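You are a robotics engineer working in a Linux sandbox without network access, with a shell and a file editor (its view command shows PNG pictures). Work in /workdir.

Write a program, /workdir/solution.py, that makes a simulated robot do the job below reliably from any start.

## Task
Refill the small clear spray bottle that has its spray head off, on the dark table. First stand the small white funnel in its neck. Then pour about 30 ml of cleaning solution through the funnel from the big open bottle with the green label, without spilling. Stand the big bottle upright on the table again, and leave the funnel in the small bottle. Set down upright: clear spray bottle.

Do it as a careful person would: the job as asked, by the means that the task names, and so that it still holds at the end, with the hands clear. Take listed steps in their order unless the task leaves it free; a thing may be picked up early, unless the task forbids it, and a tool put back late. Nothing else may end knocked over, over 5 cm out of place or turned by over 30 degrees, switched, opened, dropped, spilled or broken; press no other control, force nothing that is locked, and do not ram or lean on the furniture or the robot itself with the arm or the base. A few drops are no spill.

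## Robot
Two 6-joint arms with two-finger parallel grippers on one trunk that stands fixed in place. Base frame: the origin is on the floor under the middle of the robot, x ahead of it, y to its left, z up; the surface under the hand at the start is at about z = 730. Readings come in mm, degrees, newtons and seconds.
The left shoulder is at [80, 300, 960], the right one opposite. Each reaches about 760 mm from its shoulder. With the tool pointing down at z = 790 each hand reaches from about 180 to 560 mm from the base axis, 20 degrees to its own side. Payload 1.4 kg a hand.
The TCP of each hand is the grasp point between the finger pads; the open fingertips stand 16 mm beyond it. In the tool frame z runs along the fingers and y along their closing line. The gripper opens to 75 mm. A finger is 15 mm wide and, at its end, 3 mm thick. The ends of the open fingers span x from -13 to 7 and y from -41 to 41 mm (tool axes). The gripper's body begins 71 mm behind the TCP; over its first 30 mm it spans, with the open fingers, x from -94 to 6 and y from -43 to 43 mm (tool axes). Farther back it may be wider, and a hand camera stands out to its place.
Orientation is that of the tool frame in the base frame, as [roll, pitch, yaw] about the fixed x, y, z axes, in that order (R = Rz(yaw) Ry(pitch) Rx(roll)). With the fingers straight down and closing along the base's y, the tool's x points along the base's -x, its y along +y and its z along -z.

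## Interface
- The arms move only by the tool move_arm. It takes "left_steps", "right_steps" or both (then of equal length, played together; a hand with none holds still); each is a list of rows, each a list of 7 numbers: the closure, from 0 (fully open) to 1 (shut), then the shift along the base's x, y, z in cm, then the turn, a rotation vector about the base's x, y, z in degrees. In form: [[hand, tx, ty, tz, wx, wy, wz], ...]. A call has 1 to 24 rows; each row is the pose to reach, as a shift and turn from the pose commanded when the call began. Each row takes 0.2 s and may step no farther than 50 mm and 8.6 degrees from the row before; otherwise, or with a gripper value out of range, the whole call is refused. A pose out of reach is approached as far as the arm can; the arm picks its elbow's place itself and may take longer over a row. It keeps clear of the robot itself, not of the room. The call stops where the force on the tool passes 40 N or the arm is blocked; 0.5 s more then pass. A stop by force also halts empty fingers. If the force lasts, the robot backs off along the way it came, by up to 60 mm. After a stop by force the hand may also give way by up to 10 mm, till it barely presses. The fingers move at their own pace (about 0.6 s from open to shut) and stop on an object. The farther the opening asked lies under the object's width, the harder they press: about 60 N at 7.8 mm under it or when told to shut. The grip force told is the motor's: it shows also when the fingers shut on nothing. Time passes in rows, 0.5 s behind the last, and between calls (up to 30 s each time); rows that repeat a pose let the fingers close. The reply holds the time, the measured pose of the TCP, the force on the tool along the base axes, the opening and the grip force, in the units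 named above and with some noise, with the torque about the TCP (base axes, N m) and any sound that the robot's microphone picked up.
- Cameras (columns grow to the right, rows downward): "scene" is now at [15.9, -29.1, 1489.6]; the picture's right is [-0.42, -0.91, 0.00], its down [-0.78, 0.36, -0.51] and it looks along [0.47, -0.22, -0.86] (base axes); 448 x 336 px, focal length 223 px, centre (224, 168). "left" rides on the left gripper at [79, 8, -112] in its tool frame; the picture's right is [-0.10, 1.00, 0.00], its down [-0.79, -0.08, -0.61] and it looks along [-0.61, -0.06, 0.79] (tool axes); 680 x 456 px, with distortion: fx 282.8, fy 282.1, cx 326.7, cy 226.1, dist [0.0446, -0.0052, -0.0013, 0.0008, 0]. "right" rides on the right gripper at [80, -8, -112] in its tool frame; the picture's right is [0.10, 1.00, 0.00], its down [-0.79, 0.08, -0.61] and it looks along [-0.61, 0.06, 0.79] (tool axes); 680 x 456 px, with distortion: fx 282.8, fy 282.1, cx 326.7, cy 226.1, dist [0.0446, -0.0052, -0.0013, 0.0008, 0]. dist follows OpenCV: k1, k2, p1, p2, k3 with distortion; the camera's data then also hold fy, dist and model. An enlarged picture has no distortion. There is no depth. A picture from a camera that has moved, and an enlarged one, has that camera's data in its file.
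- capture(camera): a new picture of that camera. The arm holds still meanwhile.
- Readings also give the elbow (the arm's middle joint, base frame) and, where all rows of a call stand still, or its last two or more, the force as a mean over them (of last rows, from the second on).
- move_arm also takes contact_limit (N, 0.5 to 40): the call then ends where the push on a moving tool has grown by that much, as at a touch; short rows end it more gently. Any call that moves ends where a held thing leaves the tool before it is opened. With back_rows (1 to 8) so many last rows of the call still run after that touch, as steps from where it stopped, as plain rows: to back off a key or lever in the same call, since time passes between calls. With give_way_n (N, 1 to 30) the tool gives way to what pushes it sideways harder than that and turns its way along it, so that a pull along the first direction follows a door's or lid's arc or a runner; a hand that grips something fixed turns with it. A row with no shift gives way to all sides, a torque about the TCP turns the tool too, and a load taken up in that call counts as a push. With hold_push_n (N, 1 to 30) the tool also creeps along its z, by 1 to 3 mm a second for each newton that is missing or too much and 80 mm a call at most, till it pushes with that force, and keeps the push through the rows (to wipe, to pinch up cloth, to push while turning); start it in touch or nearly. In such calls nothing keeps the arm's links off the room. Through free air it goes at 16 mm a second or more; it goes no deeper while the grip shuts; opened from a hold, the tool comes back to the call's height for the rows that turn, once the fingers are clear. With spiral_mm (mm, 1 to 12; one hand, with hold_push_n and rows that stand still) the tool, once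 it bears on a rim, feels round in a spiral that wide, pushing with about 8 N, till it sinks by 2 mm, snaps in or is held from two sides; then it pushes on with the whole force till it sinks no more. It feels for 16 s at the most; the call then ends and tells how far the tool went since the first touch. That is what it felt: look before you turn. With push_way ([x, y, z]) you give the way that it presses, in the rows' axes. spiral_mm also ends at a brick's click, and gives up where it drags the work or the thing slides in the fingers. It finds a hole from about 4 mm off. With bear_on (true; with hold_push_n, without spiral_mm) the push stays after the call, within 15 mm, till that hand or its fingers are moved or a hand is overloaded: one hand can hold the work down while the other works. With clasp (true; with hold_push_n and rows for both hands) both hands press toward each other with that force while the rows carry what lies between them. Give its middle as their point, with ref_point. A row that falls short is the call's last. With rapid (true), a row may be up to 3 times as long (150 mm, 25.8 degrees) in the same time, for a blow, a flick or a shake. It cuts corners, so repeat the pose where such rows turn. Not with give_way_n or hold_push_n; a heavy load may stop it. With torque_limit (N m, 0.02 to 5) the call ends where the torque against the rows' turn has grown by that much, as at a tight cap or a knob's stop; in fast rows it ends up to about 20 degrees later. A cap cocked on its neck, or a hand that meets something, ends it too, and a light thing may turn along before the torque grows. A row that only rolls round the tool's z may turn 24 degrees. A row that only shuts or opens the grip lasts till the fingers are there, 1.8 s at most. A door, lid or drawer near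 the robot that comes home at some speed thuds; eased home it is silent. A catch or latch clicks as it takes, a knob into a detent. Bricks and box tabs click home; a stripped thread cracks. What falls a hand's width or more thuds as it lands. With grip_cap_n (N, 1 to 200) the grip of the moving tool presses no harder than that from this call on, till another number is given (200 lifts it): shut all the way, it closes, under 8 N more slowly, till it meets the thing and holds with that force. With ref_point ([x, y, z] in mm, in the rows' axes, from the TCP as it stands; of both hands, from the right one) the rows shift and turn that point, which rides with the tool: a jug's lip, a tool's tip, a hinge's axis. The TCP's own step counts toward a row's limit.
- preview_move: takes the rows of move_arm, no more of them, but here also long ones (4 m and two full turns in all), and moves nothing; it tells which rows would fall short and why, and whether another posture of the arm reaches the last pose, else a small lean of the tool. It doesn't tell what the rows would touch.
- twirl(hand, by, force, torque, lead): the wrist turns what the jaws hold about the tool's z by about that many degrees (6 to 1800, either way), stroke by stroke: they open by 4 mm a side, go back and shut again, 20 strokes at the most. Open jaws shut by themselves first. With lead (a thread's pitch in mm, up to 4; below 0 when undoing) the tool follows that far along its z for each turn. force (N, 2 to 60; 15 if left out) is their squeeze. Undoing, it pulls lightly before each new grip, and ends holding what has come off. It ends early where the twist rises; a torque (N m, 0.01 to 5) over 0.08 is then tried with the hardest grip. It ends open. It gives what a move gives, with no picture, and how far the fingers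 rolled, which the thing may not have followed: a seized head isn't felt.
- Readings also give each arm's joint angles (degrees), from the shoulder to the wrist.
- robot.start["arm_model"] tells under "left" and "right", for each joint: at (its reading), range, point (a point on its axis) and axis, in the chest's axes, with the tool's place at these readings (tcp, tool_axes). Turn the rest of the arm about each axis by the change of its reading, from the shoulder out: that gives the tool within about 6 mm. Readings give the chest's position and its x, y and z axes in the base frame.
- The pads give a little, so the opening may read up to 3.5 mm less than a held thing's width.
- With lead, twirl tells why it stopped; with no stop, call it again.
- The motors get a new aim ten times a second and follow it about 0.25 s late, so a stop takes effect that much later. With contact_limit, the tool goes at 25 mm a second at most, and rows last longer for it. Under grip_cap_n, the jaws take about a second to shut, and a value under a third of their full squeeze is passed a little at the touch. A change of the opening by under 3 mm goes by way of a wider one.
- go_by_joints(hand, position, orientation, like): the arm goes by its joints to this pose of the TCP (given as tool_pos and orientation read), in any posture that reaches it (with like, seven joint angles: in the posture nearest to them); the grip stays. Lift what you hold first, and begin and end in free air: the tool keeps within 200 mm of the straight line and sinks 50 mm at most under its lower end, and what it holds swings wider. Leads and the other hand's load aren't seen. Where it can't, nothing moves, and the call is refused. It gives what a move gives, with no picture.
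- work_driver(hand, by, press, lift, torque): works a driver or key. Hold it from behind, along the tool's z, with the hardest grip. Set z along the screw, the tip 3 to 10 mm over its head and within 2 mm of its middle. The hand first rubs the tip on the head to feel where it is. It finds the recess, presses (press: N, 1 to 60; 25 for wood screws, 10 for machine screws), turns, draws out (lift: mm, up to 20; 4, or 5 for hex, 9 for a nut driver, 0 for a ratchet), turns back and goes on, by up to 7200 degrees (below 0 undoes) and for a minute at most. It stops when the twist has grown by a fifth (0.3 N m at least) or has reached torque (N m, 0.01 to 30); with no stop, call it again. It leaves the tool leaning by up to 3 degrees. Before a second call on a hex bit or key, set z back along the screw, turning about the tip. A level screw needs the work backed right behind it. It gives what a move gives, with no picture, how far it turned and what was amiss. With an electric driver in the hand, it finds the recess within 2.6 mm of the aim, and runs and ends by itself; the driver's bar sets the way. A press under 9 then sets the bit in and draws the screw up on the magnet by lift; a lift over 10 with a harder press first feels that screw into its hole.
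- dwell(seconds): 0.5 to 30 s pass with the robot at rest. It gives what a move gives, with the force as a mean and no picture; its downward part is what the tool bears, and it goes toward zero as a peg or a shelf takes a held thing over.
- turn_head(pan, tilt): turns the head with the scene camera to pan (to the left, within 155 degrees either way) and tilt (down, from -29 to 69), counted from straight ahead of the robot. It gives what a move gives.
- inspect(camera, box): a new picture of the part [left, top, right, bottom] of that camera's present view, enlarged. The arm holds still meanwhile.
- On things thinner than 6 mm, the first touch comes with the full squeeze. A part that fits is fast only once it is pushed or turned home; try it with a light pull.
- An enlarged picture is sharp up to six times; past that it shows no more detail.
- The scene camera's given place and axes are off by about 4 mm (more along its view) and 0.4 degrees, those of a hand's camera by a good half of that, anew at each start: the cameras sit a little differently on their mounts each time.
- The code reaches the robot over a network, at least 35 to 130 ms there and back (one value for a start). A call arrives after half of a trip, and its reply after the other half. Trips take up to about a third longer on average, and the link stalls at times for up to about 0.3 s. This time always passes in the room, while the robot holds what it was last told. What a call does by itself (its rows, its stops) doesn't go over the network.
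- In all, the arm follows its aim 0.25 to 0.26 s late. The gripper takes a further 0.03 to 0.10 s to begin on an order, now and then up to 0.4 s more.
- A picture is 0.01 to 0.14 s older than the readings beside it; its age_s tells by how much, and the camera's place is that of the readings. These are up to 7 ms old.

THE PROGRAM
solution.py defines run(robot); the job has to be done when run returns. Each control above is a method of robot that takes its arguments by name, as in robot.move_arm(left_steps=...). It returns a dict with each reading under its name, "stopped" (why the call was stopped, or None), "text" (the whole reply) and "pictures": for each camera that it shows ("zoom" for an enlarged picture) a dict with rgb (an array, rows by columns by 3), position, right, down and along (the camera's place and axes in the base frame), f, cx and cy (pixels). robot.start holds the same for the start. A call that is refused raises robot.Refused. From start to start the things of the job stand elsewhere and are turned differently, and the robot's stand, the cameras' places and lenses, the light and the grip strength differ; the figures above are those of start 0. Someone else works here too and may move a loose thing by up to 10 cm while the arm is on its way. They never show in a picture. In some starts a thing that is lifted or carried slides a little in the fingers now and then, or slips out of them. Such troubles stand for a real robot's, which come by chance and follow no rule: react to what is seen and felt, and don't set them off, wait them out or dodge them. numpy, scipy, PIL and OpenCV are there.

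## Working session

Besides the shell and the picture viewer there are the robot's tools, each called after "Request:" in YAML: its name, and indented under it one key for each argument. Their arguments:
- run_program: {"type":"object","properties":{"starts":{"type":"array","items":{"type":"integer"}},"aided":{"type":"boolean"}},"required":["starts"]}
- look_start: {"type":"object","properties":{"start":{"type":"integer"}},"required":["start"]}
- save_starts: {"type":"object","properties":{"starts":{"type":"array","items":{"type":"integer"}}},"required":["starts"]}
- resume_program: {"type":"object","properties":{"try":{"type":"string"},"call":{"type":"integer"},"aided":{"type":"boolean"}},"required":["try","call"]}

Start 0 reads:
t: 0.0
left_tool_pos: [304.1, 300.0, 1033.3]
left_orientation: [-179.6, -0.3, 179.9]
left_wrist_force: [-0.5, 0.0, -0.2]
left_ft_torque: [-0.04, -0.01, 0.01]
left_opening: 75.1
left_grip_force: 0.0
left_joint angles: [-0.2, 4.8, 0.0, 87.5, 88.1, 89.6, -0.3]
left_elbow: [103.0, 301.0, 1223.3]
right_tool_pos: [261.2, -207.1, 1034.2]
right_orientation: [179.5, 0.1, 179.9]
right_wrist_force: [0.9, -1.3, -0.1]
right_ft_torque: [-0.03, 0.01, -0.01]
right_opening: 75.0
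right_grip_force: 0.0
right_joint angles: [20.5, -1.3, 0.0, 93.4, 87.6, 89.6, 20.6]
right_elbow: [74.1, -297.3, 1223.2]
chest position: [-0.1, -0.1, 960.0]
chest axes: [[1.0, -0.0004, 0.0], [0.0004, 1.0, 0.0], [0.0, 0.0, 1.0]]
head pan, tilt: [-25.1, 59.0]
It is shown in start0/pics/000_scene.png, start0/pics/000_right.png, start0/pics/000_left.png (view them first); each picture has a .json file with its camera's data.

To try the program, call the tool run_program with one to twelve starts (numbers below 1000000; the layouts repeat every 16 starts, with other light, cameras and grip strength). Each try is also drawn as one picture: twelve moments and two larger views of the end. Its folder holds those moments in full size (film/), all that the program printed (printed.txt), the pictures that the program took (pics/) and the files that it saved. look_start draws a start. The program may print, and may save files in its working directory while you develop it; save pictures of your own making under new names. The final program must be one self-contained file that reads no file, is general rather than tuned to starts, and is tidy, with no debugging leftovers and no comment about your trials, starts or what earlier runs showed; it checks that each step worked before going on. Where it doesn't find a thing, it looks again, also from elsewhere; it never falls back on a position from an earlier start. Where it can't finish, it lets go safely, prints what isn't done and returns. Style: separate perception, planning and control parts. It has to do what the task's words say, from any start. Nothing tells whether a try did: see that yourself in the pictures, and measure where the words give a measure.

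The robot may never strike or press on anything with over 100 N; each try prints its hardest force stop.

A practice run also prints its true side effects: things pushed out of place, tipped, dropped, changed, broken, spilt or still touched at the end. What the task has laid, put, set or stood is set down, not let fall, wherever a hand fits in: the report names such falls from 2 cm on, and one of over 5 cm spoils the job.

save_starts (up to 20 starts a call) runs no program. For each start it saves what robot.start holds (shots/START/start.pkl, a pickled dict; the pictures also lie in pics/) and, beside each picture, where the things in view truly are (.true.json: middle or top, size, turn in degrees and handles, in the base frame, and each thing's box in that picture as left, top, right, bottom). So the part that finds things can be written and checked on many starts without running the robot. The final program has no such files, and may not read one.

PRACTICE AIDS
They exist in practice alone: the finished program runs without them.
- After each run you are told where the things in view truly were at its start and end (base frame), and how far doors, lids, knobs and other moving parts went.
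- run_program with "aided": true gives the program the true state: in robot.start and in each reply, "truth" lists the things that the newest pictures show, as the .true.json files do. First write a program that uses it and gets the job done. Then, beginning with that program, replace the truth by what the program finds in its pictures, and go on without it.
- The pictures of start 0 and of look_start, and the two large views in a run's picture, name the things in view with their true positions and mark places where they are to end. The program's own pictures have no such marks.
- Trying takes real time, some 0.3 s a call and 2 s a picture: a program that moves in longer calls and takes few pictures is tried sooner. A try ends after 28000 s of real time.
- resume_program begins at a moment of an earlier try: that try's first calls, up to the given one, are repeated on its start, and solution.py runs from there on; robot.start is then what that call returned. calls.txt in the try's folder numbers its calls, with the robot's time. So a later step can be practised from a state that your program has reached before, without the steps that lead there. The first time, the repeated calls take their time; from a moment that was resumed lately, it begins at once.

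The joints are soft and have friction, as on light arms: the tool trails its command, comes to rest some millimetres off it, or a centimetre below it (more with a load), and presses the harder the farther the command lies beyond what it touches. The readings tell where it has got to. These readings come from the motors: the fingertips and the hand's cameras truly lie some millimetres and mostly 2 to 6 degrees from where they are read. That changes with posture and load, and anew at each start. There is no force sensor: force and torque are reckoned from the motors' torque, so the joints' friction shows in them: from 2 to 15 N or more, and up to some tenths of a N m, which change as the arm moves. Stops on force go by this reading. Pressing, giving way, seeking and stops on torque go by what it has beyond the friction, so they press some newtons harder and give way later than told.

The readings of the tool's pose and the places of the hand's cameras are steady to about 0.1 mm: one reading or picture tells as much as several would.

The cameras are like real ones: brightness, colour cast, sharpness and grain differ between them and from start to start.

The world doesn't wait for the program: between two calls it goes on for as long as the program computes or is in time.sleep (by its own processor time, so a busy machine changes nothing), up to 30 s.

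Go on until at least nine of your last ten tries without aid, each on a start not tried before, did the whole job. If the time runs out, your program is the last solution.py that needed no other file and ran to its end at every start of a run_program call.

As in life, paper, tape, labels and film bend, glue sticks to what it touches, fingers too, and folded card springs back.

```bash
cd /workdir; ls -laR . | head -50; cat start0/pics/*.json; nproc; free -g; python3 -c "import cv2, scipy, numpy; print(cv2.__version__, scipy.__version__, numpy.__version__)"; pip list 2>/dev/null
```

```text
.:
total 16
drwxr-xr-x  4 agent agent 4096 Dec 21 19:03 .
drwxr-xr-x 22 root  root  4096 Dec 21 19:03 ..
drwxr-xr-x  2 agent agent 4096 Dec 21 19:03 pics
drwxr-xr-x  3 agent agent 4096 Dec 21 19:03 start0

./pics:
total 8
drwxr-xr-x 2 agent agent 4096 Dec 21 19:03 .
drwxr-xr-x 4 agent agent 4096 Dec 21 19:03 ..

./start0:
total 12
drwxr-xr-x 3 agent agent 4096 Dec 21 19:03 .
drwxr-xr-x 4 agent agent 4096 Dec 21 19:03 ..
drwxr-xr-x 2 agent agent 4096 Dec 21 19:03 pics

./start0/pics:
total 912
drwxr-xr-x 2 agent agent   4096 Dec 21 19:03 .
drwxr-xr-x 3 agent agent   4096 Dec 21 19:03 ..
-rw-r--r-- 1 agent agent    275 Jan  1  1970 000_left.json
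-rw-r--r-- 1 agent agent 372217 Jan  1  1970 000_left.png
-rw-r--r-- 1 agent agent    276 Jan  1  1970 000_right.json
-rw-r--r-- 1 agent agent 342591 Jan  1  1970 000_right.png
-rw-r--r-- 1 agent agent    193 Jan  1  1970 000_scene.json
-rw-r--r-- 1 agent agent 195890 Jan  1  1970 000_scene.png
{"position": [225.3, 309.6, 1144.8], "right": [0.0995, 0.995, -0.0074], "down": [0.7907, -0.0746, 0.6076], "along": [0.604, -0.0662, -0.7942], "f": 282.8, "cx": 326.7, "cy": 226.1, "fy": 282.1, "dist": [0.0446, -0.0052, -0.0013, 0.0008, 0], "model": "radial", "age_s": 0.034}{"position": [180.6, -215.7, 1146.0], "right": [-0.0959, 0.9954, 0.0082], "down": [0.7859, 0.0706, 0.6142], "along": [0.6108, 0.0654, -0.7891], "f": 282.8, "cx": 326.7, "cy": 226.1, "fy": 282.1, "dist": [0.0446, -0.0052, -0.0013, 0.0008, 0], "model": "radial", "age_s": 0.027}{"position": [15.9, -29.1, 1489.6], "right": [-0.425, -0.9052, 0.0], "down": [-0.776, 0.3643, -0.5148], "along": [0.466, -0.2188, -0.8573], "f": 223.0, "cx": 224.0, "cy": 168.0, "age_s": 0.046}2
               total        used        free      shared  buff/cache   available
Mem:               3           0           3           0           0           3
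Swap:              0           0           0
4.12.0 1.16.1 2.3.5
```

View /workdir/start0/pics/000_scene.png

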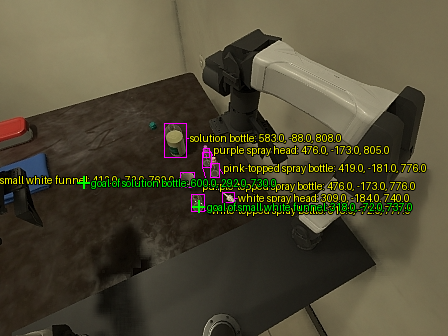

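View /workdir/start0/pics/000_right.png

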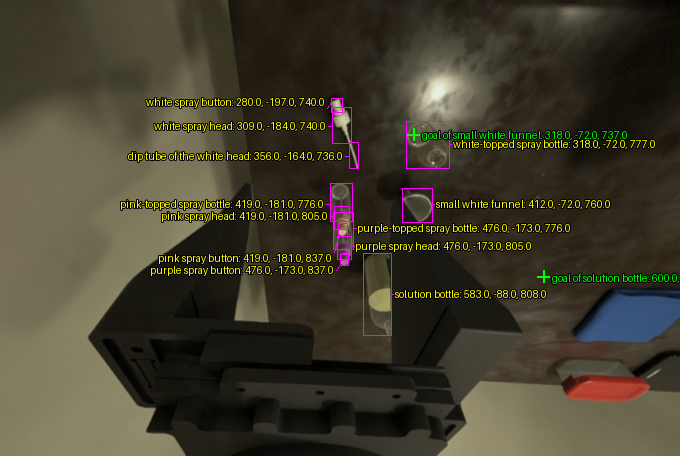

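View /workdir/start0/pics/000_left.png

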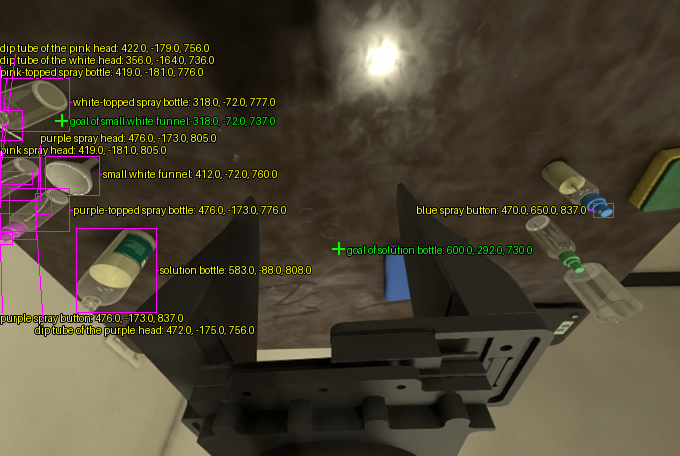

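Request:
save_starts:
  starts: [0,1,2,3,4,5,6,7,8,9,10,11,12,13,14,15]

```text
shots/0: start.pkl, pics/000_scene.true.json, pics/000_right.true.json, pics/000_left.true.json
shots/1: start.pkl, pics/000_scene.true.json, pics/000_right.true.json, pics/000_left.true.json
shots/2: start.pkl, pics/000_scene.true.json, pics/000_right.true.json, pics/000_left.true.json
shots/3: start.pkl, pics/000_scene.true.json, pics/000_right.true.json, pics/000_left.true.json
shots/4: start.pkl, pics/000_scene.true.json, pics/000_right.true.json, pics/000_left.true.json
shots/5: start.pkl, pics/000_scene.true.json, pics/000_right.true.json, pics/000_left.true.json
shots/6: start.pkl, pics/000_scene.true.json, pics/000_right.true.json, pics/000_left.true.json
shots/7: start.pkl, pics/000_scene.true.json, pics/000_right.true.json, pics/000_left.true.json
shots/8: start.pkl, pics/000_scene.true.json, pics/000_right.true.json, pics/000_left.true.json
shots/9: start.pkl, pics/000_scene.true.json, pics/000_right.true.json, pics/000_left.true.json
shots/10: start.pkl, pics/000_scene.true.json, pics/000_right.true.json, pics/000_left.true.json
shots/11: start.pkl, pics/000_scene.true.json, pics/000_right.true.json, pics/000_left.true.json
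shots/12: start.pkl, pics/000_scene.true.json, pics/000_right.true.json, pics/000_left.true.json
shots/13: start.pkl, pics/000_scene.true.json, pics/000_right.true.json, pics/000_left.true.json
shots/14: start.pkl, pics/000_scene.true.json, pics/000_right.true.json, pics/000_left.true.json
shots/15: start.pkl, pics/000_scene.true.json, pics/000_right.true.json, pics/000_left.true.json
```

```bash
cd /workdir; ls -R shots/0; cat shots/0/pics/000_scene.true.json; echo; cat shots/0/pics/000_left.true.json; python3 -c "
import pickle
s=pickle.load(open('shots/0/start.pkl','rb'))
for k,v in s.items():
    if k=='pictures':
        for c,p in v.items(): print(c,{kk:(vv if kk!='rgb' else vv.shape) for kk,vv in p.items()})
    else: print(k,':',v)
"
```

```text
shots/0:
pics
start.pkl

shots/0/pics:
000_left.json
000_left.png
000_left.true.json
000_right.json
000_right.png
000_right.true.json
000_scene.json
000_scene.png
000_scene.true.json
{"time_s": 0.0, "things": [{"name": "small white funnel", "centre": [412.0, -72.0, 760.0], "size": [52.0, 52.0, 60.0], "yaw": 173.0, "tilt": 0, "foot_top_z": [730.0, 790.0], "box": [180, 172, 194, 187]}, {"name": "white-topped spray bottle", "centre": [318.0, -72.0, 777.0], "size": [38.0, 38.0, 94.0], "yaw": -176.0, "tilt": 0, "foot_top_z": [730.0, 824.0], "box": [191, 194, 204, 211]}, {"name": "solution bottle", "centre": [583.0, -88.0, 808.0], "size": [64.0, 64.0, 156.0], "yaw": 130.0, "tilt": 0, "foot_top_z": [730.0, 885.0], "box": [164, 123, 186, 157]}, {"name": "dark table", "top": [600.0, 292.0, 730.0], "size": [860.0, 1200.0], "yaw": 180.0}, {"name": "pink spray button", "centre": [419.0, -181.0, 837.0], "handles": [[419.0, -181.0, 843.0]], "moves": "slides", "axis": [0.0, 0.0, -1.0], "now": -0.0, "shut_open": [0.0, 5.0]}, {"name": "pink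 spray head", "centre": [419.0, -181.0, 805.0], "size": [21.0, 21.0, 51.0], "yaw": -140.0, "tilt": 0, "foot_top_z": [780.0, 831.0]}, {"name": "purple spray button", "centre": [476.0, -173.0, 837.0], "handles": [[476.0, -173.0, 843.0]], "moves": "slides", "axis": [0.0, 0.0, -1.0], "now": -0.0, "shut_open": [0.0, 5.0]}, {"name": "white spray button", "centre": [280.0, -197.0, 740.0], "handles": [[275.0, -199.0, 740.0]], "moves": "slides", "axis": [0.91, 0.41, 0.0], "now": -0.0, "shut_open": [0.0, 5.0]}, {"name": "white spray head", "centre": [309.0, -184.0, 740.0], "size": [21.0, 21.0, 51.0], "yaw": 115.0, "tilt": 90, "foot_top_z": [727.0, 753.0], "box": [222, 192, 234, 202]}, {"name": "purple spray head", "centre": [476.0, -173.0, 805.0], "size": [21.0, 21.0, 51.0], "yaw": -30.0, "tilt": 0, "foot_top_z": [780.0, 831.0], "box": [203, 148, 209, 157]}, {"name": "pink-topped spray bottle", "centre": [419.0, -181.0, 776.0], "size": [32.0, 32.0, 92.0], "yaw": -140.0, "tilt": 0, "foot_top_z": [730.0, 822.0], "box": [210, 163, 219, 177]}, {"name": "dip tube of the white head", "centre": [356.0, -164.0, 736.0], "moves": "turns", "axis": [-0.4, 0.88, -0.26], "pivot": [332.0, -173.0, 740.0], "now": 0.1, "shut_open": [-32.0, 32.0]}, {"name": "dip tube of the pink head", "centre": [422.0, -179.0, 756.0], "moves": "turns", "axis": [0.5, -0.87, 0.0], "pivot": [419.0, -181.0, 780.0], "now": -0.1, "shut_open": [-32.0, 32.0]}, {"name": "purple-topped spray bottle", "centre": [476.0, -173.0, 776.0], "size": [32.0, 32.0, 92.0], "yaw": -30.0, "tilt": 0, "foot_top_z": [730.0, 822.0], "box": [202, 152, 211, 167]}, {"name": "dip tube of the purple head", "centre": [472.0, -175.0, 756.0], "moves": "turns", "axis": [-0.34, 0.94, 0.0], "pivot": [476.0, -173.0, 780.0], "now": -0.1, "shut_open": [-32.0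, 32.0]}, {"name": "blue spray button", "centre": [470.0, 650.0, 837.0], "handles": [[470.0, 650.0, 843.0]], "moves": "slides", "axis": [0.0, 0.0, -1.0], "now": -0.0, "shut_open": [0.0, 5.0]}]}
{"time_s": 0.0, "things": [{"name": "small white funnel", "centre": [412.0, -72.0, 760.0], "size": [52.0, 52.0, 60.0], "yaw": 173.0, "tilt": 0, "foot_top_z": [730.0, 790.0], "box": [45, 156, 99, 195]}, {"name": "white-topped spray bottle", "centre": [318.0, -72.0, 777.0], "size": [38.0, 38.0, 94.0], "yaw": -176.0, "tilt": 0, "foot_top_z": [730.0, 824.0], "box": [-25, 78, 69, 131]}, {"name": "solution bottle", "centre": [583.0, -88.0, 808.0], "size": [64.0, 64.0, 156.0], "yaw": 130.0, "tilt": 0, "foot_top_z": [730.0, 885.0], "box": [76, 228, 156, 312]}, {"name": "dark table", "top": [600.0, 292.0, 730.0], "size": [860.0, 1200.0], "yaw": 180.0}, {"name": "pink spray button", "centre": [419.0, -181.0, 837.0], "handles": [[419.0, -181.0, 843.0]], "moves": "slides", "axis": [0.0, 0.0, -1.0], "now": -0.0, "shut_open": [0.0, 5.0]}, {"name": "pink spray head", "centre": [419.0, -181.0, 805.0], "size": [21.0, 21.0, 51.0], "yaw": -140.0, "tilt": 0, "foot_top_z": [780.0, 831.0], "box": [-28, 182, 0, 207]}, {"name": "purple spray button", "centre": [476.0, -173.0, 837.0], "handles": [[476.0, -173.0, 843.0]], "moves": "slides", "axis": [0.0, 0.0, -1.0], "now": -0.0, "shut_open": [0.0, 5.0], "box": [-7, 232, 12, 244]}, {"name": "white spray button", "centre": [280.0, -197.0, 740.0], "handles": [[275.0, -199.0, 740.0]], "moves": "slides", "axis": [0.91, 0.41, 0.0], "now": -0.0, "shut_open": [0.0, 5.0]}, {"name": "white spray head", "centre": [309.0, -184.0, 740.0], "size": [21.0, 21.0, 51.0], "yaw": 115.0, "tilt": 90, "foot_top_z": [727.0, 753.0]}, {"name": "purple spray head", "centre": [476.0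, -173.0, 805.0], "size": [21.0, 21.0, 51.0], "yaw": -30.0, "tilt": 0, "foot_top_z": [780.0, 831.0], "box": [0, 213, 36, 239]}, {"name": "pink-topped spray bottle", "centre": [419.0, -181.0, 776.0], "size": [32.0, 32.0, 92.0], "yaw": -140.0, "tilt": 0, "foot_top_z": [730.0, 822.0], "box": [-28, 157, 40, 200]}, {"name": "dip tube of the white head", "centre": [356.0, -164.0, 736.0], "moves": "turns", "axis": [-0.4, 0.88, -0.26], "pivot": [332.0, -173.0, 740.0], "now": 0.1, "shut_open": [-32.0, 32.0], "box": [-23, 110, 22, 140]}, {"name": "dip tube of the pink head", "centre": [422.0, -179.0, 756.0], "moves": "turns", "axis": [0.5, -0.87, 0.0], "pivot": [419.0, -181.0, 780.0], "now": -0.1, "shut_open": [-32.0, 32.0], "box": [-1, 171, 32, 184]}, {"name": "purple-topped spray bottle", "centre": [476.0, -173.0, 776.0], "size": [32.0, 32.0, 92.0], "yaw": -30.0, "tilt": 0, "foot_top_z": [730.0, 822.0], "box": [9, 188, 69, 231]}, {"name": "dip tube of the purple head", "centre": [472.0, -175.0, 756.0], "moves": "turns", "axis": [-0.34, 0.94, 0.0], "pivot": [476.0, -173.0, 780.0], "now": -0.1, "shut_open": [-32.0, 32.0], "box": [35, 193, 51, 214]}, {"name": "blue spray button", "centre": [470.0, 650.0, 837.0], "handles": [[470.0, 650.0, 843.0]], "moves": "slides", "axis": [0.0, 0.0, -1.0], "now": -0.0, "shut_open": [0.0, 5.0], "box": [593, 203, 613, 217]}]}stopped : None
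text : t: 0.0
left_tool_pos: [304.1, 300.0, 1033.3]
left_orientation: [-179.6, -0.3, 179.9]
left_wrist_force: [-0.5, 0.0, -0.2]
left_ft_torque: [-0.04, -0.01, 0.01]
left_opening: 75.1
left_grip_force: 0.0
left_joint angles: [-0.2, 4.8, 0.0, 87.5, 88.1, 89.6, -0.3]
left_elbow: [103.0, 301.0, 1223.3]
right_tool_pos: [261.2, -207.1, 1034.2]
right_orientation: [179.5, 0.1, 179.9]
right_wrist_force: [0.9, -1.3, -0.1]
right_ft_torque: [-0.03, 0.01, -0.01]
right_opening: 75.0
right_grip_force: 0.0
right_joint angles: [20.5, -1.3, 0.0, 93.4, 87.6, 89.6, 20.6]
right_elbow: [74.1, -297.3, 1223.2]
chest position: [-0.1, -0.1, 960.0]
chest axes: [[1.0, -0.0004, 0.0], [0.0004, 1.0, 0.0], [0.0, 0.0, 1.0]]
head pan, tilt: [-25.1, 59.0]
t : 0.0
left_tool_pos : [304.1, 300.0, 1033.3]
left_orientation : [-179.6, -0.3, 179.9]
left_wrist_force : [-0.5, 0.0, -0.2]
left_ft_torque : [-0.04, -0.01, 0.01]
left_opening : 75.1
left_grip_force : 0.0
left_joint angles : [-0.2, 4.8, 0.0, 87.5, 88.1, 89.6, -0.3]
left_elbow : [103.0, 301.0, 1223.3]
right_tool_pos : [261.2, -207.1, 1034.2]
right_orientation : [179.5, 0.1, 179.9]
right_wrist_force : [0.9, -1.3, -0.1]
right_ft_torque : [-0.03, 0.01, -0.01]
right_opening : 75.0
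right_grip_force : 0.0
right_joint angles : [20.5, -1.3, 0.0, 93.4, 87.6, 89.6, 20.6]
right_elbow : [74.1, -297.3, 1223.2]
chest position : [-0.1, -0.1, 960.0]
chest axes : [[1.0, -0.0004, 0.0], [0.0004, 1.0, 0.0], [0.0, 0.0, 1.0]]
head pan, tilt : [-25.1, 59.0]
scene {'position': array([  15.9,  -29.1, 1489.6]), 'right': array([-0.425 , -0.9052,  0.    ]), 'down': array([-0.776 ,  0.3643, -0.5148]), 'along': array([ 0.466 , -0.2188, -0.8573]), 'f': 223.0, 'cx': 224.0, 'cy': 168.0, 'age_s': 0.046, 'rgb': (336, 448, 3)}
right {'position': array([ 180.6, -215.7, 1146. ]), 'right': array([-0.0959,  0.9954,  0.0082]), 'down': array([0.7859, 0.0706, 0.6142]), 'along': array([ 0.6108,  0.0654, -0.7891]), 'f': 282.8, 'cx': 326.7, 'cy': 226.1, 'fy': 282.1, 'dist': array([ 0.0446, -0.0052, -0.0013,  0.0008,  0.    ]), 'model': 'radial', 'age_s': 0.027, 'rgb': (456, 680, 3)}
left {'position': array([ 225.3,  309.6, 1144.8]), 'right': array([ 0.0995,  0.995 , -0.0074]), 'down': array([ 0.7907, -0.0746,  0.6076]), 'along': array([ 0.604 , -0.0662, -0.7942]), 'f': 282.8, 'cx': 326.7, 'cy': 226.1, 'fy': 282.1, 'dist': array([ 0.0446, -0.0052, -0.0013,  0.0008,  0.    ]), 'model': 'radial', 'age_s': 0.034, 'rgb': (456, 680, 3)}
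arm_model : {'left': {'at': [-0.21, 4.82, 0.0, 87.45, 88.08, 89.65, -0.34], 'range': [[-148.0, 173.0], [-88.0, 118.0], [0.0, 0.0], [2.0, 175.0], [-88.0, 88.0], [2.0, 178.0], [-118.0, 118.0]], 'point': [[60.0, 300.0, -40.9], [80.0, 300.0, 0.0], [80.0, 300.0, 0.0], [102.2, 300.1, 263.1], [349.4, 301.0, 313.3], [388.4, 301.2, 239.1], [348.7, 300.8, 204.0]], 'axis': [[0.0, 0.0, -1.0], [-0.0037, 1.0, 0.0], [0.0, 0.0, 0.0], [-0.0037, 1.0, 0.0], [-0.0037, 1.0, 0.0], [1.0, 0.0037, -0.0061], [0.0061, 0.0062, 1.0]], 'slides': [False, False, False, False, False, False, False], 'tcp': [303.9, 300.1, 73.3], 'tool_axes': [[-1.0, 0.0022, 0.0061], [0.0021, 1.0, -0.0062], [-0.0061, -0.0062, -1.0]]}, 'right': {'at': [20.46, -1.32, 0.0, 93.42, 87.6, 89.57, 20.56], 'range': [[-148.0, 173.0], [-88.0, 118.0], [0.0, 0.0], [2.0, 175.0], [-88.0, 88.0], [2.0, 178.0], [-118.0, 118.0]], 'point': [[60.0, -300.0, -40.9], [78.7, -293.0, 0.0], [78.7, -293.0, 0.0], [73.0, -295.1, 263.9], [304.5, -208.8, 314.9], [341.9, -194.8, 241.1], [304.9, -208.3, 205.6]], 'axis': [[0.0, 0.0, 1.0], [-0.3495, 0.9369, 0.0], [0.0, 0.0, 0.0], [-0.3495, 0.9369, 0.0], [-0.3495, 0.9369, 0.0], [-0.9369, -0.3495, -0.0054], [0.0024, 0.0089, -1.0]], 'slides': [False, False, False, False, False, False, False], 'tcp': [261.2, -207.1, 74.5], 'tool_axes': [[-1.0, 0.0017, -0.0024], [0.0017, 1.0, 0.0089], [0.0024, 0.0089, -1.0]]}}
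```

```bash
cd /workdir; mkdir -p dev; cat > dev/summ.py <<'E'
import json,pickle,numpy as np
for s in range(16):
    T={}
    for c in ['scene','left','right']:
        for t in json.load(open(f'shots/{s}/pics/000_{c}.true.json'))['things']: T[t['name']]=t
    st=pickle.load(open(f'shots/{s}/start.pkl','rb'))
    print('== ',s,st['left_tool_pos'],st['right_tool_pos'],st['head pan, tilt'],st['chest position'], st['pictures']['scene']['f'],st['pictures']['right']['f'])
    for n,t in T.items():
        if 'size' in t and ('head' not in n or 'white' in n): print('   ',n,t.get('centre',t.get('top')),t['size'],t['yaw'],t.get('tilt'),t.get('foot_top_z'))
E
python3 dev/summ.py
python3 - <<'E'
import pickle,cv2,numpy as np
for cam in ['scene','right','left']:
    ims=[pickle.load(open(f'/workdir/shots/{s}/start.pkl','rb'))['pictures'][cam]['rgb'][:,:,::-1] for s in range(16)]
    ims=[cv2.resize(i,(448,336 if cam=='scene' else 300),interpolation=cv2.INTER_AREA) for i in ims]
    cv2.imwrite(f'/workdir/dev/all_{cam}.png',np.vstack([np.hstack(ims[i*4:i*4+4]) for i in range(4)]))
E
```

```text
==  0 [304.1, 300.0, 1033.3] [261.2, -207.1, 1034.2] [-25.1, 59.0] [-0.1, -0.1, 960.0] 223.0 282.8
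    small white funnel [412.0, -72.0, 760.0] [52.0, 52.0, 60.0] 173.0 0 [730.0, 790.0]
    white-topped spray bottle [318.0, -72.0, 777.0] [38.0, 38.0, 94.0] -176.0 0 [730.0, 824.0]
    solution bottle [583.0, -88.0, 808.0] [64.0, 64.0, 156.0] 130.0 0 [730.0, 885.0]
    dark table [600.0, 292.0, 730.0] [860.0, 1200.0] 180.0 None None
    white spray head [309.0, -184.0, 740.0] [21.0, 21.0, 51.0] 115.0 90 [727.0, 753.0]
    pink-topped spray bottle [419.0, -181.0, 776.0] [32.0, 32.0, 92.0] -140.0 0 [730.0, 822.0]
    purple-topped spray bottle [476.0, -173.0, 776.0] [32.0, 32.0, 92.0] -30.0 0 [730.0, 822.0]
==  1 [399.0, 300.0, 884.5] [397.6, -299.9, 884.5] [-42.1, 60.7] [0.0, 0.1, 959.9] 209.8 282.8
    small white funnel [311.0, -199.0, 760.0] [52.0, 52.0, 60.0] 94.0 0 [730.0, 790.0]
    white-topped spray bottle [403.0, -244.0, 777.0] [38.0, 38.0, 94.0] -152.0 0 [730.0, 824.0]
    solution bottle [678.0, -285.0, 808.0] [64.0, 64.0, 156.0] -49.0 0 [730.0, 885.0]
    dark table [600.0, 192.0, 730.0] [860.0, 1200.0] -180.0 None None
    white spray head [415.0, -320.0, 740.0] [21.0, 21.0, 51.0] -71.0 88 [724.0, 755.0]
    pink-topped spray bottle [497.0, -281.0, 776.0] [32.0, 32.0, 92.0] -140.0 0 [730.0, 822.0]
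    purple-topped spray bottle [554.0, -273.0, 776.0] [32.0, 32.0, 92.0] -30.0 0 [730.0, 822.0]
    blue-topped spray bottle [470.0, 550.0, 776.0] [32.0, 32.0, 92.0] 0.0 0 [730.0, 822.0]
==  2 [306.2, 301.9, 1032.0] [228.2, -147.0, 1033.8] [-22.7, 59.8] [0.0, 0.1, 960.1] 167.7 282.8
    small white funnel [274.0, 26.0, 760.0] [52.0, 52.0, 60.0] -159.0 0 [730.0, 790.0]
    white-topped spray bottle [422.0, -76.0, 777.0] [38.0, 38.0, 94.0] -60.0 0 [730.0, 824.0]
    solution bottle [780.0, -278.0, 808.0] [64.0, 64.0, 156.0] -113.0 0 [730.0, 885.0]
    dark table [600.0, 242.0, 730.0] [860.0, 1200.0] 180.0 None None
    white spray head [457.0, -208.0, 740.0] [21.0, 21.0, 51.0] 111.0 90 [725.0, 755.0]
    pink-topped spray bottle [533.0, -151.0, 776.0] [32.0, 32.0, 92.0] -140.0 0 [730.0, 822.0]
    blue-topped spray bottle [470.0, 600.0, 776.0] [32.0, 32.0, 92.0] 0.0 0 [730.0, 822.0]
==  3 [211.2, 500.5, 1032.8] [297.0, -246.9, 884.2] [27.8, 61.7] [-0.2, 0.0, 960.0] 195.3 282.8
    small white funnel [362.0, 208.0, 760.0] [52.0, 52.0, 60.0] 26.0 0 [730.0, 790.0]
    white-topped spray bottle [451.0, 3.0, 777.0] [38.0, 38.0, 94.0] 51.0 0 [730.0, 824.0]
    solution bottle [476.0, 317.0, 808.0] [64.0, 64.0, 156.0] 151.0 0 [730.0, 885.0]
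    dark table [253.0, 595.0, 730.0] [860.0, 1200.0] -135.0 None None
    white spray head [378.0, 70.0, 740.0] [21.0, 21.0, 51.0] -22.0 90 [727.0, 753.0]
    pink-topped spray bottle [450.0, 124.0, 776.0] [32.0, 32.0, 92.0] -95.0 0 [730.0, 822.0]
==  4 [306.1, 299.7, 1033.4] [298.7, -294.3, 1034.1] [-14.2, 50.3] [0.0, 0.1, 960.2] 230.9 282.8
    small white funnel [348.0, -4.0, 760.0] [52.0, 52.0, 60.0] 159.0 0 [730.0, 790.0]
    white-topped spray bottle [494.0, -319.0, 777.0] [38.0, 38.0, 94.0] -149.0 0 [730.0, 824.0]
    solution bottle [787.0, -275.0, 808.0] [64.0, 64.0, 156.0] -52.0 0 [730.0, 885.0]
    dark table [600.0, 192.0, 730.0] [860.0, 1200.0] 180.0 None None
    white spray head [449.0, -268.0, 740.0] [21.0, 21.0, 51.0] -70.0 90 [725.0, 755.0]
    pink-topped spray bottle [533.0, -227.0, 776.0] [32.0, 32.0, 92.0] -140.0 0 [730.0, 822.0]
    blue-topped spray bottle [470.0, 550.0, 776.0] [32.0, 32.0, 92.0] 0.0 0 [730.0, 822.0]
==  5 [305.5, 298.3, 1033.3] [273.7, -363.1, 1034.3] [-42.7, 62.3] [-0.2, 0.1, 960.0] 216.1 282.8
    small white funnel [404.0, -175.0, 760.0] [52.0, 52.0, 60.0] 34.0 0 [730.0, 790.0]
    white-topped spray bottle [468.0, -337.0, 777.0] [38.0, 38.0, 94.0] -92.0 0 [730.0, 824.0]
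    solution bottle [686.0, -351.0, 808.0] [64.0, 64.0, 156.0] 37.0 0 [730.0, 885.0]
    dark table [600.0, 192.0, 730.0] [860.0, 1200.0] -180.0 None None
    white spray head [347.0, -272.0, 740.0] [21.0, 21.0, 51.0] 116.0 90 [727.0, 753.0]
    pink-topped spray bottle [452.0, -281.0, 776.0] [32.0, 32.0, 92.0] -140.0 0 [730.0, 822.0]
    purple-topped spray bottle [509.0, -273.0, 776.0] [32.0, 32.0, 92.0] -30.0 0 [730.0, 822.0]
==  6 [304.8, 301.1, 1032.4] [269.6, -289.1, 1033.8] [-38.4, 66.0] [-0.0, 0.0, 960.0] 228.7 282.8
    small white funnel [288.0, -67.0, 760.0] [52.0, 52.0, 60.0] -94.0 0 [730.0, 790.0]
    white-topped spray bottle [242.0, -213.0, 777.0] [38.0, 38.0, 94.0] -39.0 0 [730.0, 824.0]
    solution bottle [680.0, -210.0, 808.0] [64.0, 64.0, 156.0] -148.0 0 [730.0, 885.0]
    dark table [600.0, 292.0, 730.0] [860.0, 1200.0] 180.0 None None
    pink-topped spray bottle [423.0, -181.0, 776.0] [32.0, 32.0, 92.0] -140.0 0 [730.0, 822.0]
    purple-topped spray bottle [480.0, -173.0, 776.0] [32.0, 32.0, 92.0] -30.0 0 [730.0, 822.0]
==  7 [302.5, 300.4, 1033.5] [233.8, -142.2, 1034.3] [-2.0, 61.8] [-0.2, -0.3, 960.1] 220.7 282.8
    small white funnel [263.0, 68.0, 760.0] [52.0, 52.0, 60.0] 57.0 0 [730.0, 790.0]
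    white-topped spray bottle [399.0, -62.0, 777.0] [38.0, 38.0, 94.0] 127.0 0 [730.0, 824.0]
    solution bottle [675.0, -236.0, 808.0] [64.0, 64.0, 156.0] -28.0 0 [730.0, 885.0]
    dark table [650.0, 242.0, 730.0] [860.0, 1200.0] 180.0 None None
    pink-topped spray bottle [464.0, -231.0, 776.0] [32.0, 32.0, 92.0] -140.0 0 [730.0, 822.0]
    white spray head [396.0, -312.0, 740.0] [21.0, 21.0, 51.0] -77.0 90 [727.0, 753.0]
    purple-topped spray bottle [521.0, -223.0, 776.0] [32.0, 32.0, 92.0] -30.0 0 [730.0, 822.0]
==  8 [306.2, 300.2, 1033.2] [263.9, -203.7, 1034.2] [-39.9, 62.2] [0.1, 0.1, 959.9] 225.2 282.8
    small white funnel [262.0, 12.0, 760.0] [52.0, 52.0, 60.0] 65.0 0 [730.0, 790.0]
    white-topped spray bottle [416.0, -78.0, 777.0] [38.0, 38.0, 94.0] 13.0 0 [730.0, 824.0]
    solution bottle [683.0, -223.0, 808.0] [64.0, 64.0, 156.0] 38.0 0 [730.0, 885.0]
    dark table [600.0, 292.0, 730.0] [860.0, 1200.0] 180.0 None None
    white spray head [458.0, -214.0, 740.0] [21.0, 21.0, 51.0] 102.0 88 [728.0, 751.0]
    pink-topped spray bottle [533.0, -146.0, 776.0] [32.0, 32.0, 92.0] -140.0 0 [730.0, 822.0]
    purple-topped spray bottle [589.0, -137.0, 776.0] [32.0, 32.0, 92.0] -30.0 0 [730.0, 822.0]
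==  9 [305.9, 297.8, 1033.3] [294.5, -267.7, 1034.1] [-38.9, 65.6] [0.0, 0.1, 959.9] 216.5 282.8
    small white funnel [203.0, -4.0, 760.0] [52.0, 52.0, 60.0] 0.0 0 [730.0, 790.0]
    white-topped spray bottle [481.0, -194.0, 777.0] [38.0, 38.0, 94.0] 99.0 0 [730.0, 824.0]
    solution bottle [693.0, -333.0, 808.0] [64.0, 64.0, 156.0] 118.0 0 [730.0, 885.0]
    dark table [600.0, 192.0, 730.0] [860.0, 1200.0] 180.0 None None
    white spray head [344.0, -273.0, 740.0] [21.0, 21.0, 51.0] 116.0 90 [727.0, 753.0]
    pink-topped spray bottle [449.0, -281.0, 776.0] [32.0, 32.0, 92.0] -140.0 0 [730.0, 822.0]
    purple-topped spray bottle [506.0, -273.0, 776.0] [32.0, 32.0, 92.0] -30.0 0 [730.0, 822.0]
==  10 [306.4, 297.8, 1033.4] [262.4, -205.7, 1034.1] [-33.2, 61.4] [0.0, 0.1, 960.0] 189.0 282.8
    small white funnel [529.0, -3.0, 760.0] [52.0, 52.0, 60.0] -111.0 0 [730.0, 790.0]
    white-topped spray bottle [537.0, -253.0, 777.0] [38.0, 38.0, 94.0] -132.0 0 [730.0, 824.0]
    solution bottle [701.0, -279.0, 808.0] [64.0, 64.0, 156.0] -96.0 0 [730.0, 885.0]
    dark table [600.0, 292.0, 730.0] [860.0, 1200.0] 180.0 None None
    white spray head [533.0, -222.0, 740.0] [21.0, 21.0, 51.0] -68.0 90 [727.0, 753.0]
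    pink-topped spray bottle [617.0, -181.0, 776.0] [32.0, 32.0, 92.0] -140.0 0 [730.0, 822.0]
==  11 [303.5, 300.0, 1032.3] [267.7, -197.8, 1034.4] [-12.5, 49.9] [0.1, 0.0, 960.0] 192.1 282.8
    small white funnel [588.0, 36.0, 760.0] [52.0, 52.0, 60.0] -113.0 0 [730.0, 790.0]
    white-topped spray bottle [564.0, -82.0, 777.0] [38.0, 38.0, 94.0] -1.0 0 [730.0, 824.0]
    solution bottle [753.0, -231.0, 808.0] [64.0, 64.0, 156.0] 94.0 0 [730.0, 885.0]
    dark table [600.0, 242.0, 730.0] [860.0, 1200.0] 180.0 None None
    white spray head [552.0, -302.0, 740.0] [21.0, 21.0, 51.0] 104.0 90 [725.0, 755.0]
    blue-topped spray bottle [470.0, 600.0, 776.0] [32.0, 32.0, 92.0] 0.0 0 [730.0, 822.0]
    pink-topped spray bottle [625.0, -231.0, 776.0] [32.0, 32.0, 92.0] -140.0 0 [730.0, 822.0]
==  12 [250.6, 218.5, 1033.8] [301.5, -245.6, 884.6] [9.4, 52.5] [0.2, -0.1, 960.0] 185.9 282.8
    small white funnel [358.0, 188.0, 760.0] [52.0, 52.0, 60.0] 158.0 0 [730.0, 790.0]
    white-topped spray bottle [483.0, 66.0, 777.0] [38.0, 38.0, 94.0] -79.0 0 [730.0, 824.0]
    solution bottle [528.0, 299.0, 808.0] [64.0, 64.0, 156.0] -23.0 0 [730.0, 885.0]
    dark table [253.0, 595.0, 730.0] [860.0, 1200.0] -135.0 None None
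    pink-topped spray bottle [473.0, 146.0, 776.0] [32.0, 32.0, 92.0] -95.0 0 [730.0, 822.0]
    white spray head [393.0, 78.0, 740.0] [21.0, 21.0, 51.0] 161.0 90 [727.0, 753.0]
    purple-topped spray bottle [508.0, 192.0, 776.0] [32.0, 32.0, 92.0] 15.0 0 [730.0, 822.0]
==  13 [305.5, 299.7, 1033.0] [263.3, -205.1, 1034.5] [-33.6, 49.6] [-0.2, -0.0, 960.0] 175.4 282.8
    small white funnel [364.0, -25.0, 760.0] [52.0, 52.0, 60.0] 17.0 0 [730.0, 790.0]
    white-topped spray bottle [496.0, -96.0, 777.0] [38.0, 38.0, 94.0] -83.0 0 [730.0, 824.0]
    solution bottle [704.0, -269.0, 808.0] [64.0, 64.0, 156.0] 170.0 0 [730.0, 885.0]
    dark table [650.0, 292.0, 730.0] [860.0, 1200.0] 180.0 None None
    white spray head [391.0, -250.0, 740.0] [21.0, 21.0, 51.0] 104.0 90 [725.0, 755.0]
    pink-topped spray bottle [462.0, -181.0, 776.0] [32.0, 32.0, 92.0] -140.0 0 [730.0, 822.0]
    purple-topped spray bottle [519.0, -173.0, 776.0] [32.0, 32.0, 92.0] -30.0 0 [730.0, 822.0]
==  14 [304.1, 300.3, 1033.0] [280.6, -276.9, 1034.3] [-19.7, 59.7] [-0.2, 0.0, 960.0] 194.6 282.8
    small white funnel [480.0, -115.0, 760.0] [52.0, 52.0, 60.0] 177.0 0 [730.0, 790.0]
    white-topped spray bottle [515.0, -209.0, 777.0] [38.0, 38.0, 94.0] -49.0 0 [730.0, 824.0]
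    solution bottle [737.0, -209.0, 808.0] [64.0, 64.0, 156.0] -90.0 0 [730.0, 885.0]
    dark table [600.0, 242.0, 730.0] [860.0, 1200.0] 180.0 None None
    white spray head [453.0, -327.0, 740.0] [21.0, 21.0, 51.0] 99.0 88 [724.0, 755.0]
    pink-topped spray bottle [534.0, -318.0, 776.0] [32.0, 32.0, 92.0] -140.0 0 [730.0, 822.0]
    purple-topped spray bottle [589.0, -309.0, 776.0] [32.0, 32.0, 92.0] -30.0 0 [730.0, 822.0]
==  15 [321.2, 297.9, 1029.6] [297.6, -342.6, 1034.3] [-21.3, 60.6] [0.0, 0.1, 959.9] 171.1 282.8
    small white funnel [373.0, -209.0, 760.0] [52.0, 52.0, 60.0] 146.0 0 [730.0, 790.0]
    white-topped spray bottle [409.0, -364.0, 777.0] [38.0, 38.0, 94.0] 30.0 0 [730.0, 824.0]
    solution bottle [740.0, -258.0, 808.0] [64.0, 64.0, 156.0] 37.0 0 [730.0, 885.0]
    dark table [650.0, 192.0, 730.0] [860.0, 1200.0] 180.0 None None
    white spray head [351.0, -362.0, 740.0] [21.0, 21.0, 51.0] 132.0 90 [730.0, 751.0]
    pink-topped spray bottle [583.0, -333.0, 776.0] [32.0, 32.0, 92.0] -140.0 0 [730.0, 822.0]
    blue-topped spray bottle [520.0, 550.0, 776.0] [32.0, 32.0, 92.0] 0.0 0 [730.0, 822.0]
```

View /workdir/dev/all_scene.png

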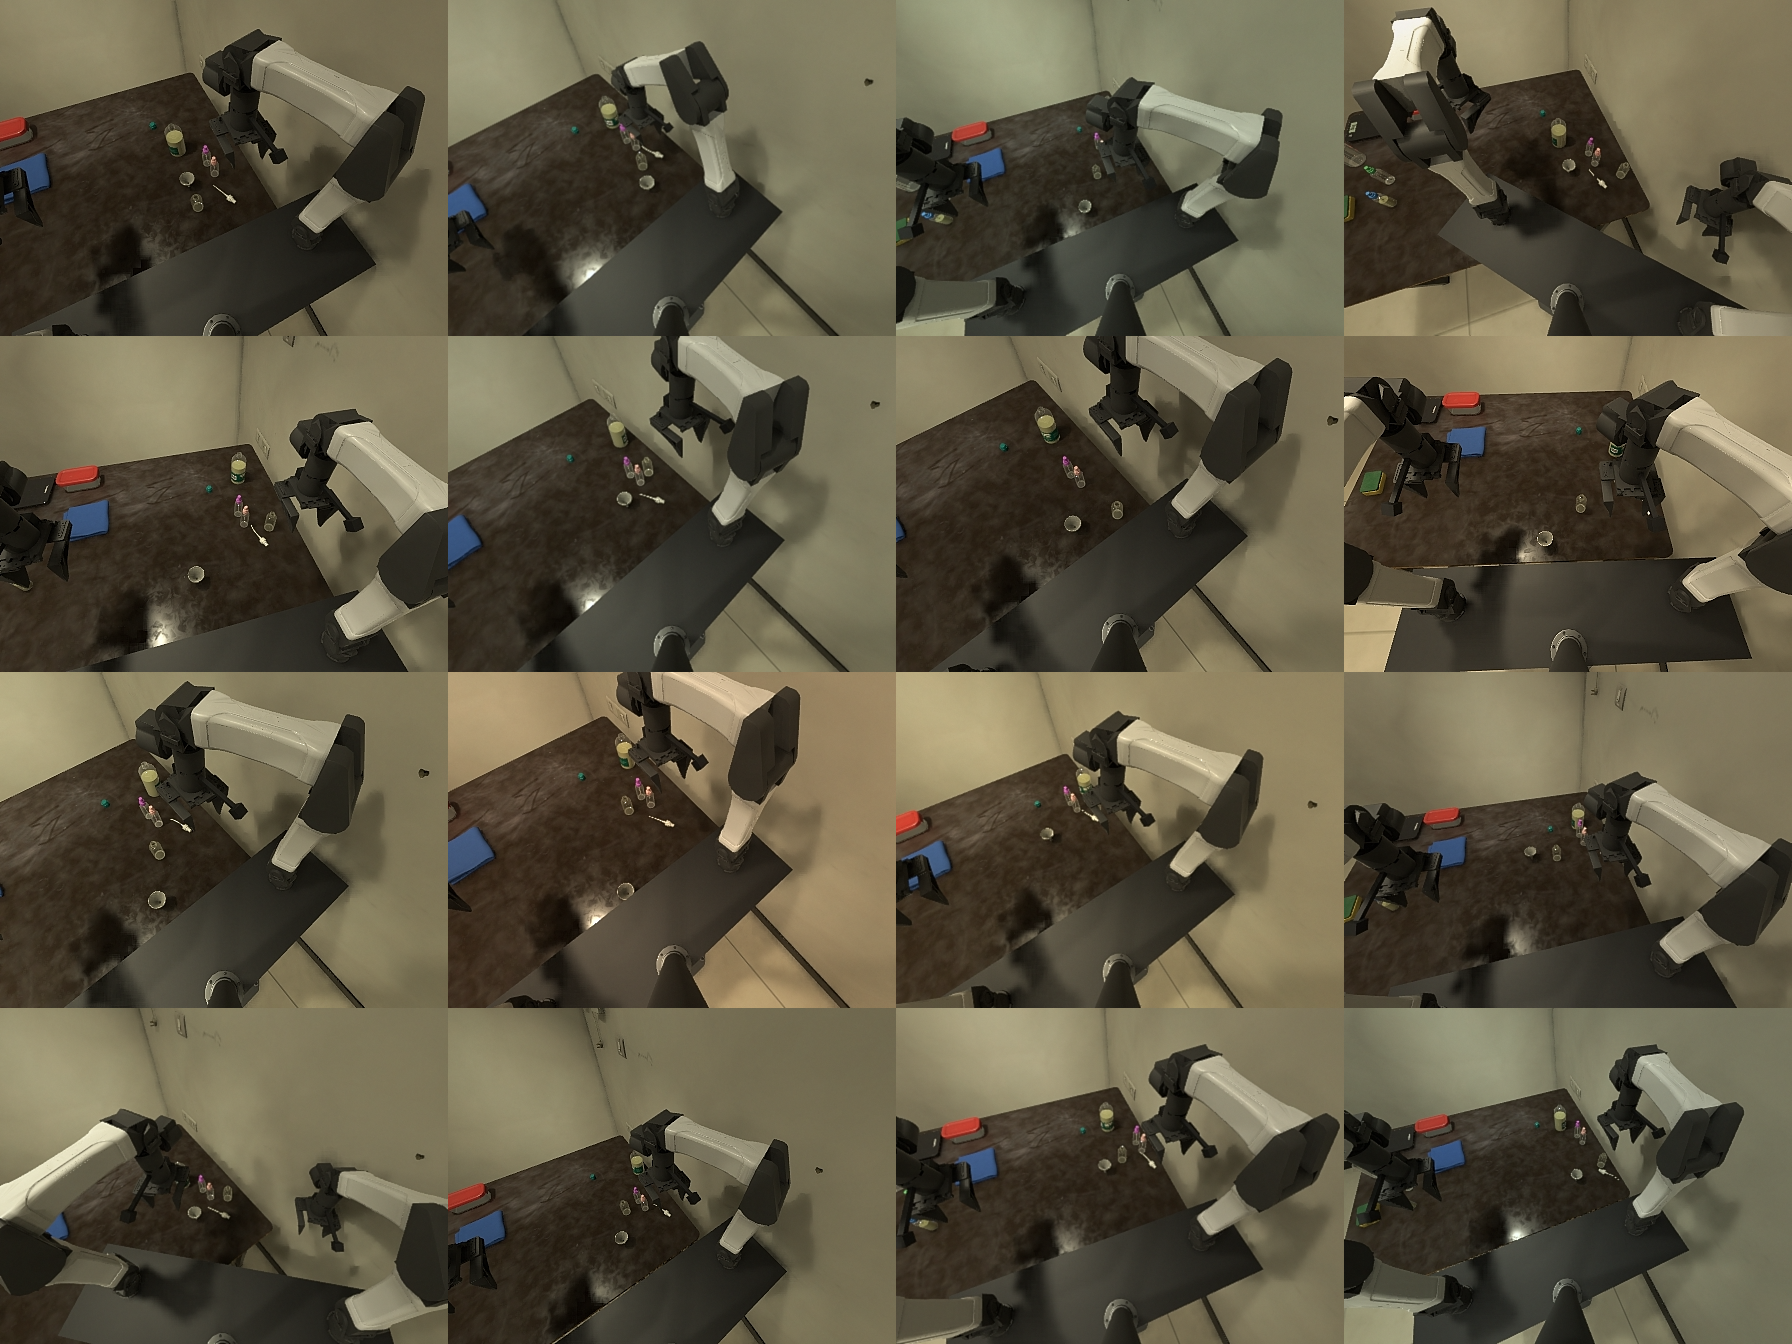

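View /workdir/dev/all_right.png

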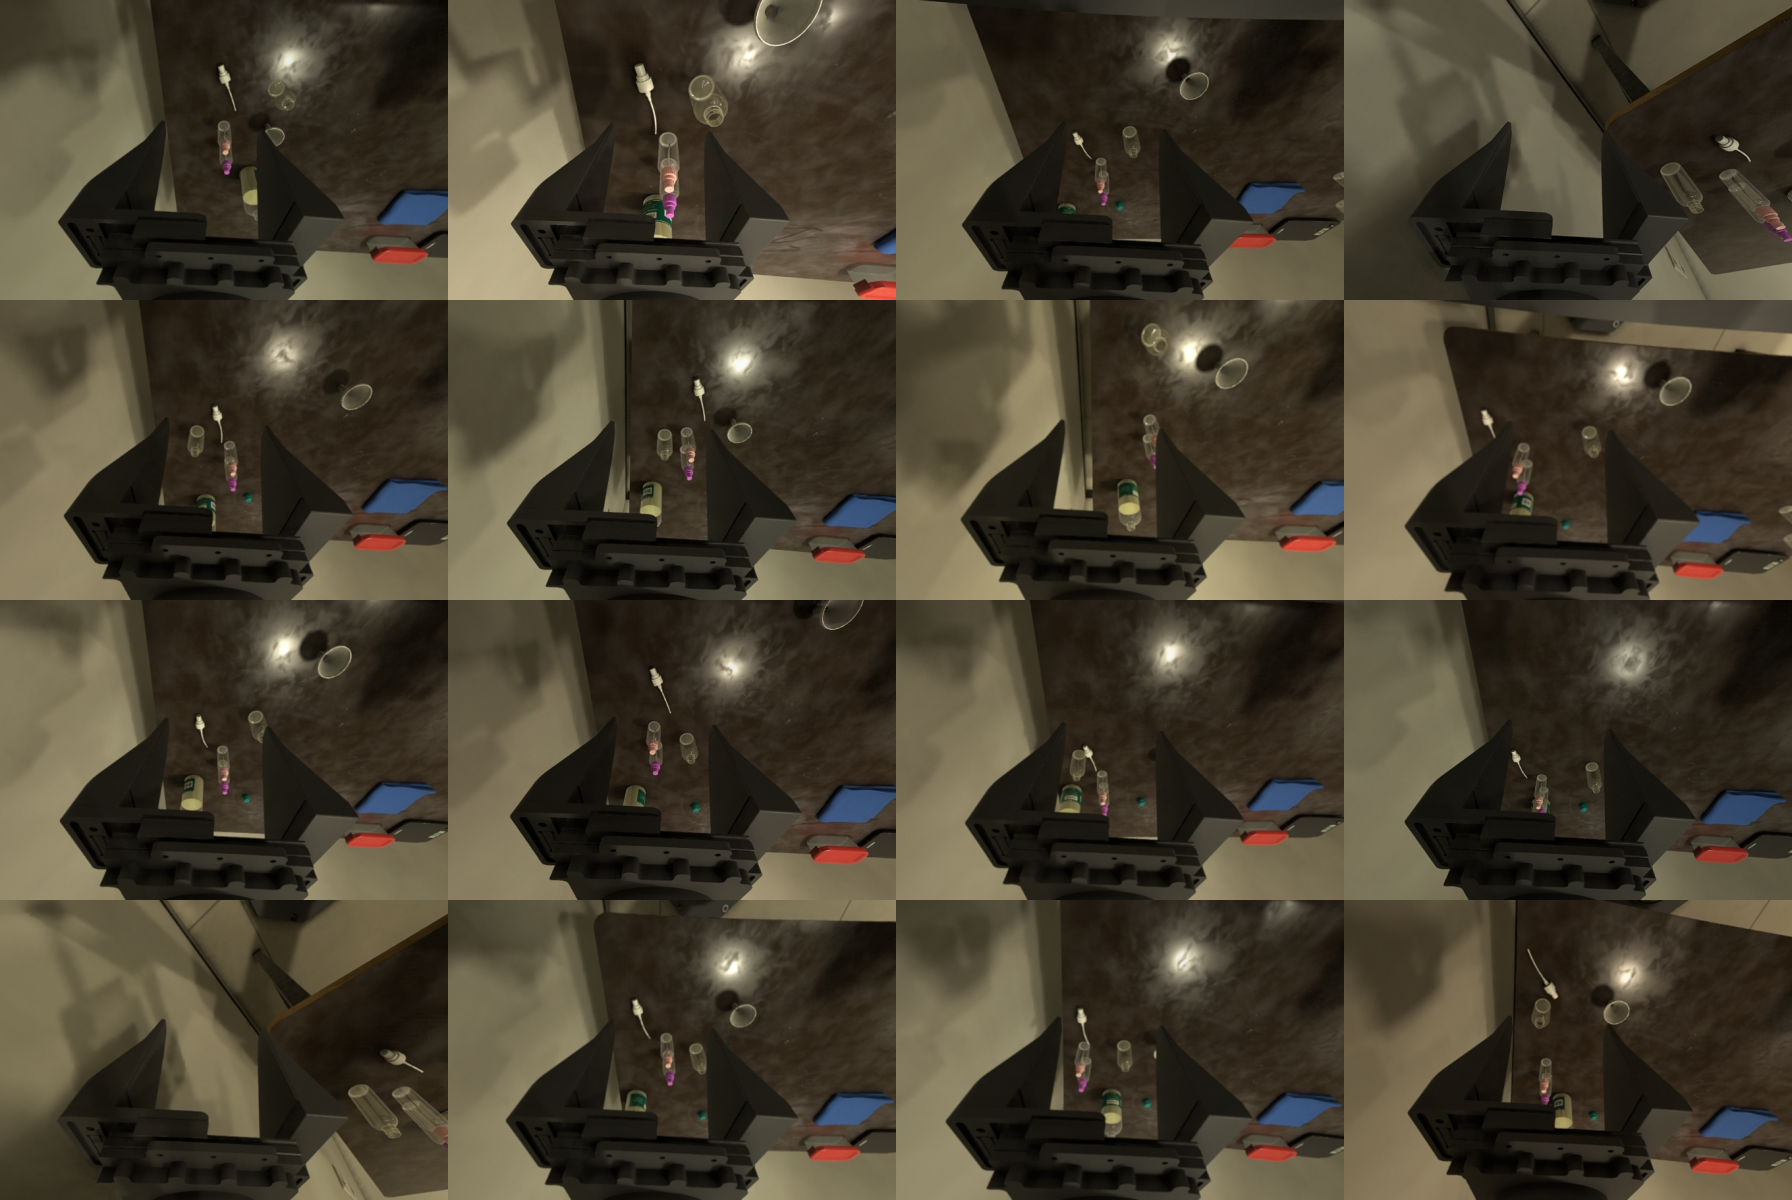

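```bash
cd /workdir; cat > solution.py <<'E'
import numpy as np, pickle
def proj(p,X):
    d=np.array(X)-p['position']; z=d@p['along']
    return p['cx']+p['f']*(d@p['right'])/z, p['cy']+p['f']*(d@p['down'])/z
def run(robot):
    s=robot.start
    print(s.keys()); print(s['truth'])
    print([m for m in dir(robot) if not m.startswith('_')])
    T={t['name']:t for t in s['truth']}
    out=[]
    for cam in ['scene','left','right']:
        p=s['pictures'][cam]
        for n in ['small white funnel','white-topped spray bottle','solution bottle']:
            u,v=proj(p,T[n]['centre']); h=28 if cam=='scene' else 60
            try:
                r=robot.inspect(camera=cam,box=[int(max(0,u-h)),int(max(0,v-h)),int(u+h),int(v+h)])
                print(cam,n,r['text'],{k:(v if k!='rgb' else v.shape) for k,v in r['pictures']['zoom'].items()}, list(r['pictures']))
            except robot.Refused as e: print(e)
E
```

```text
(no output)
```

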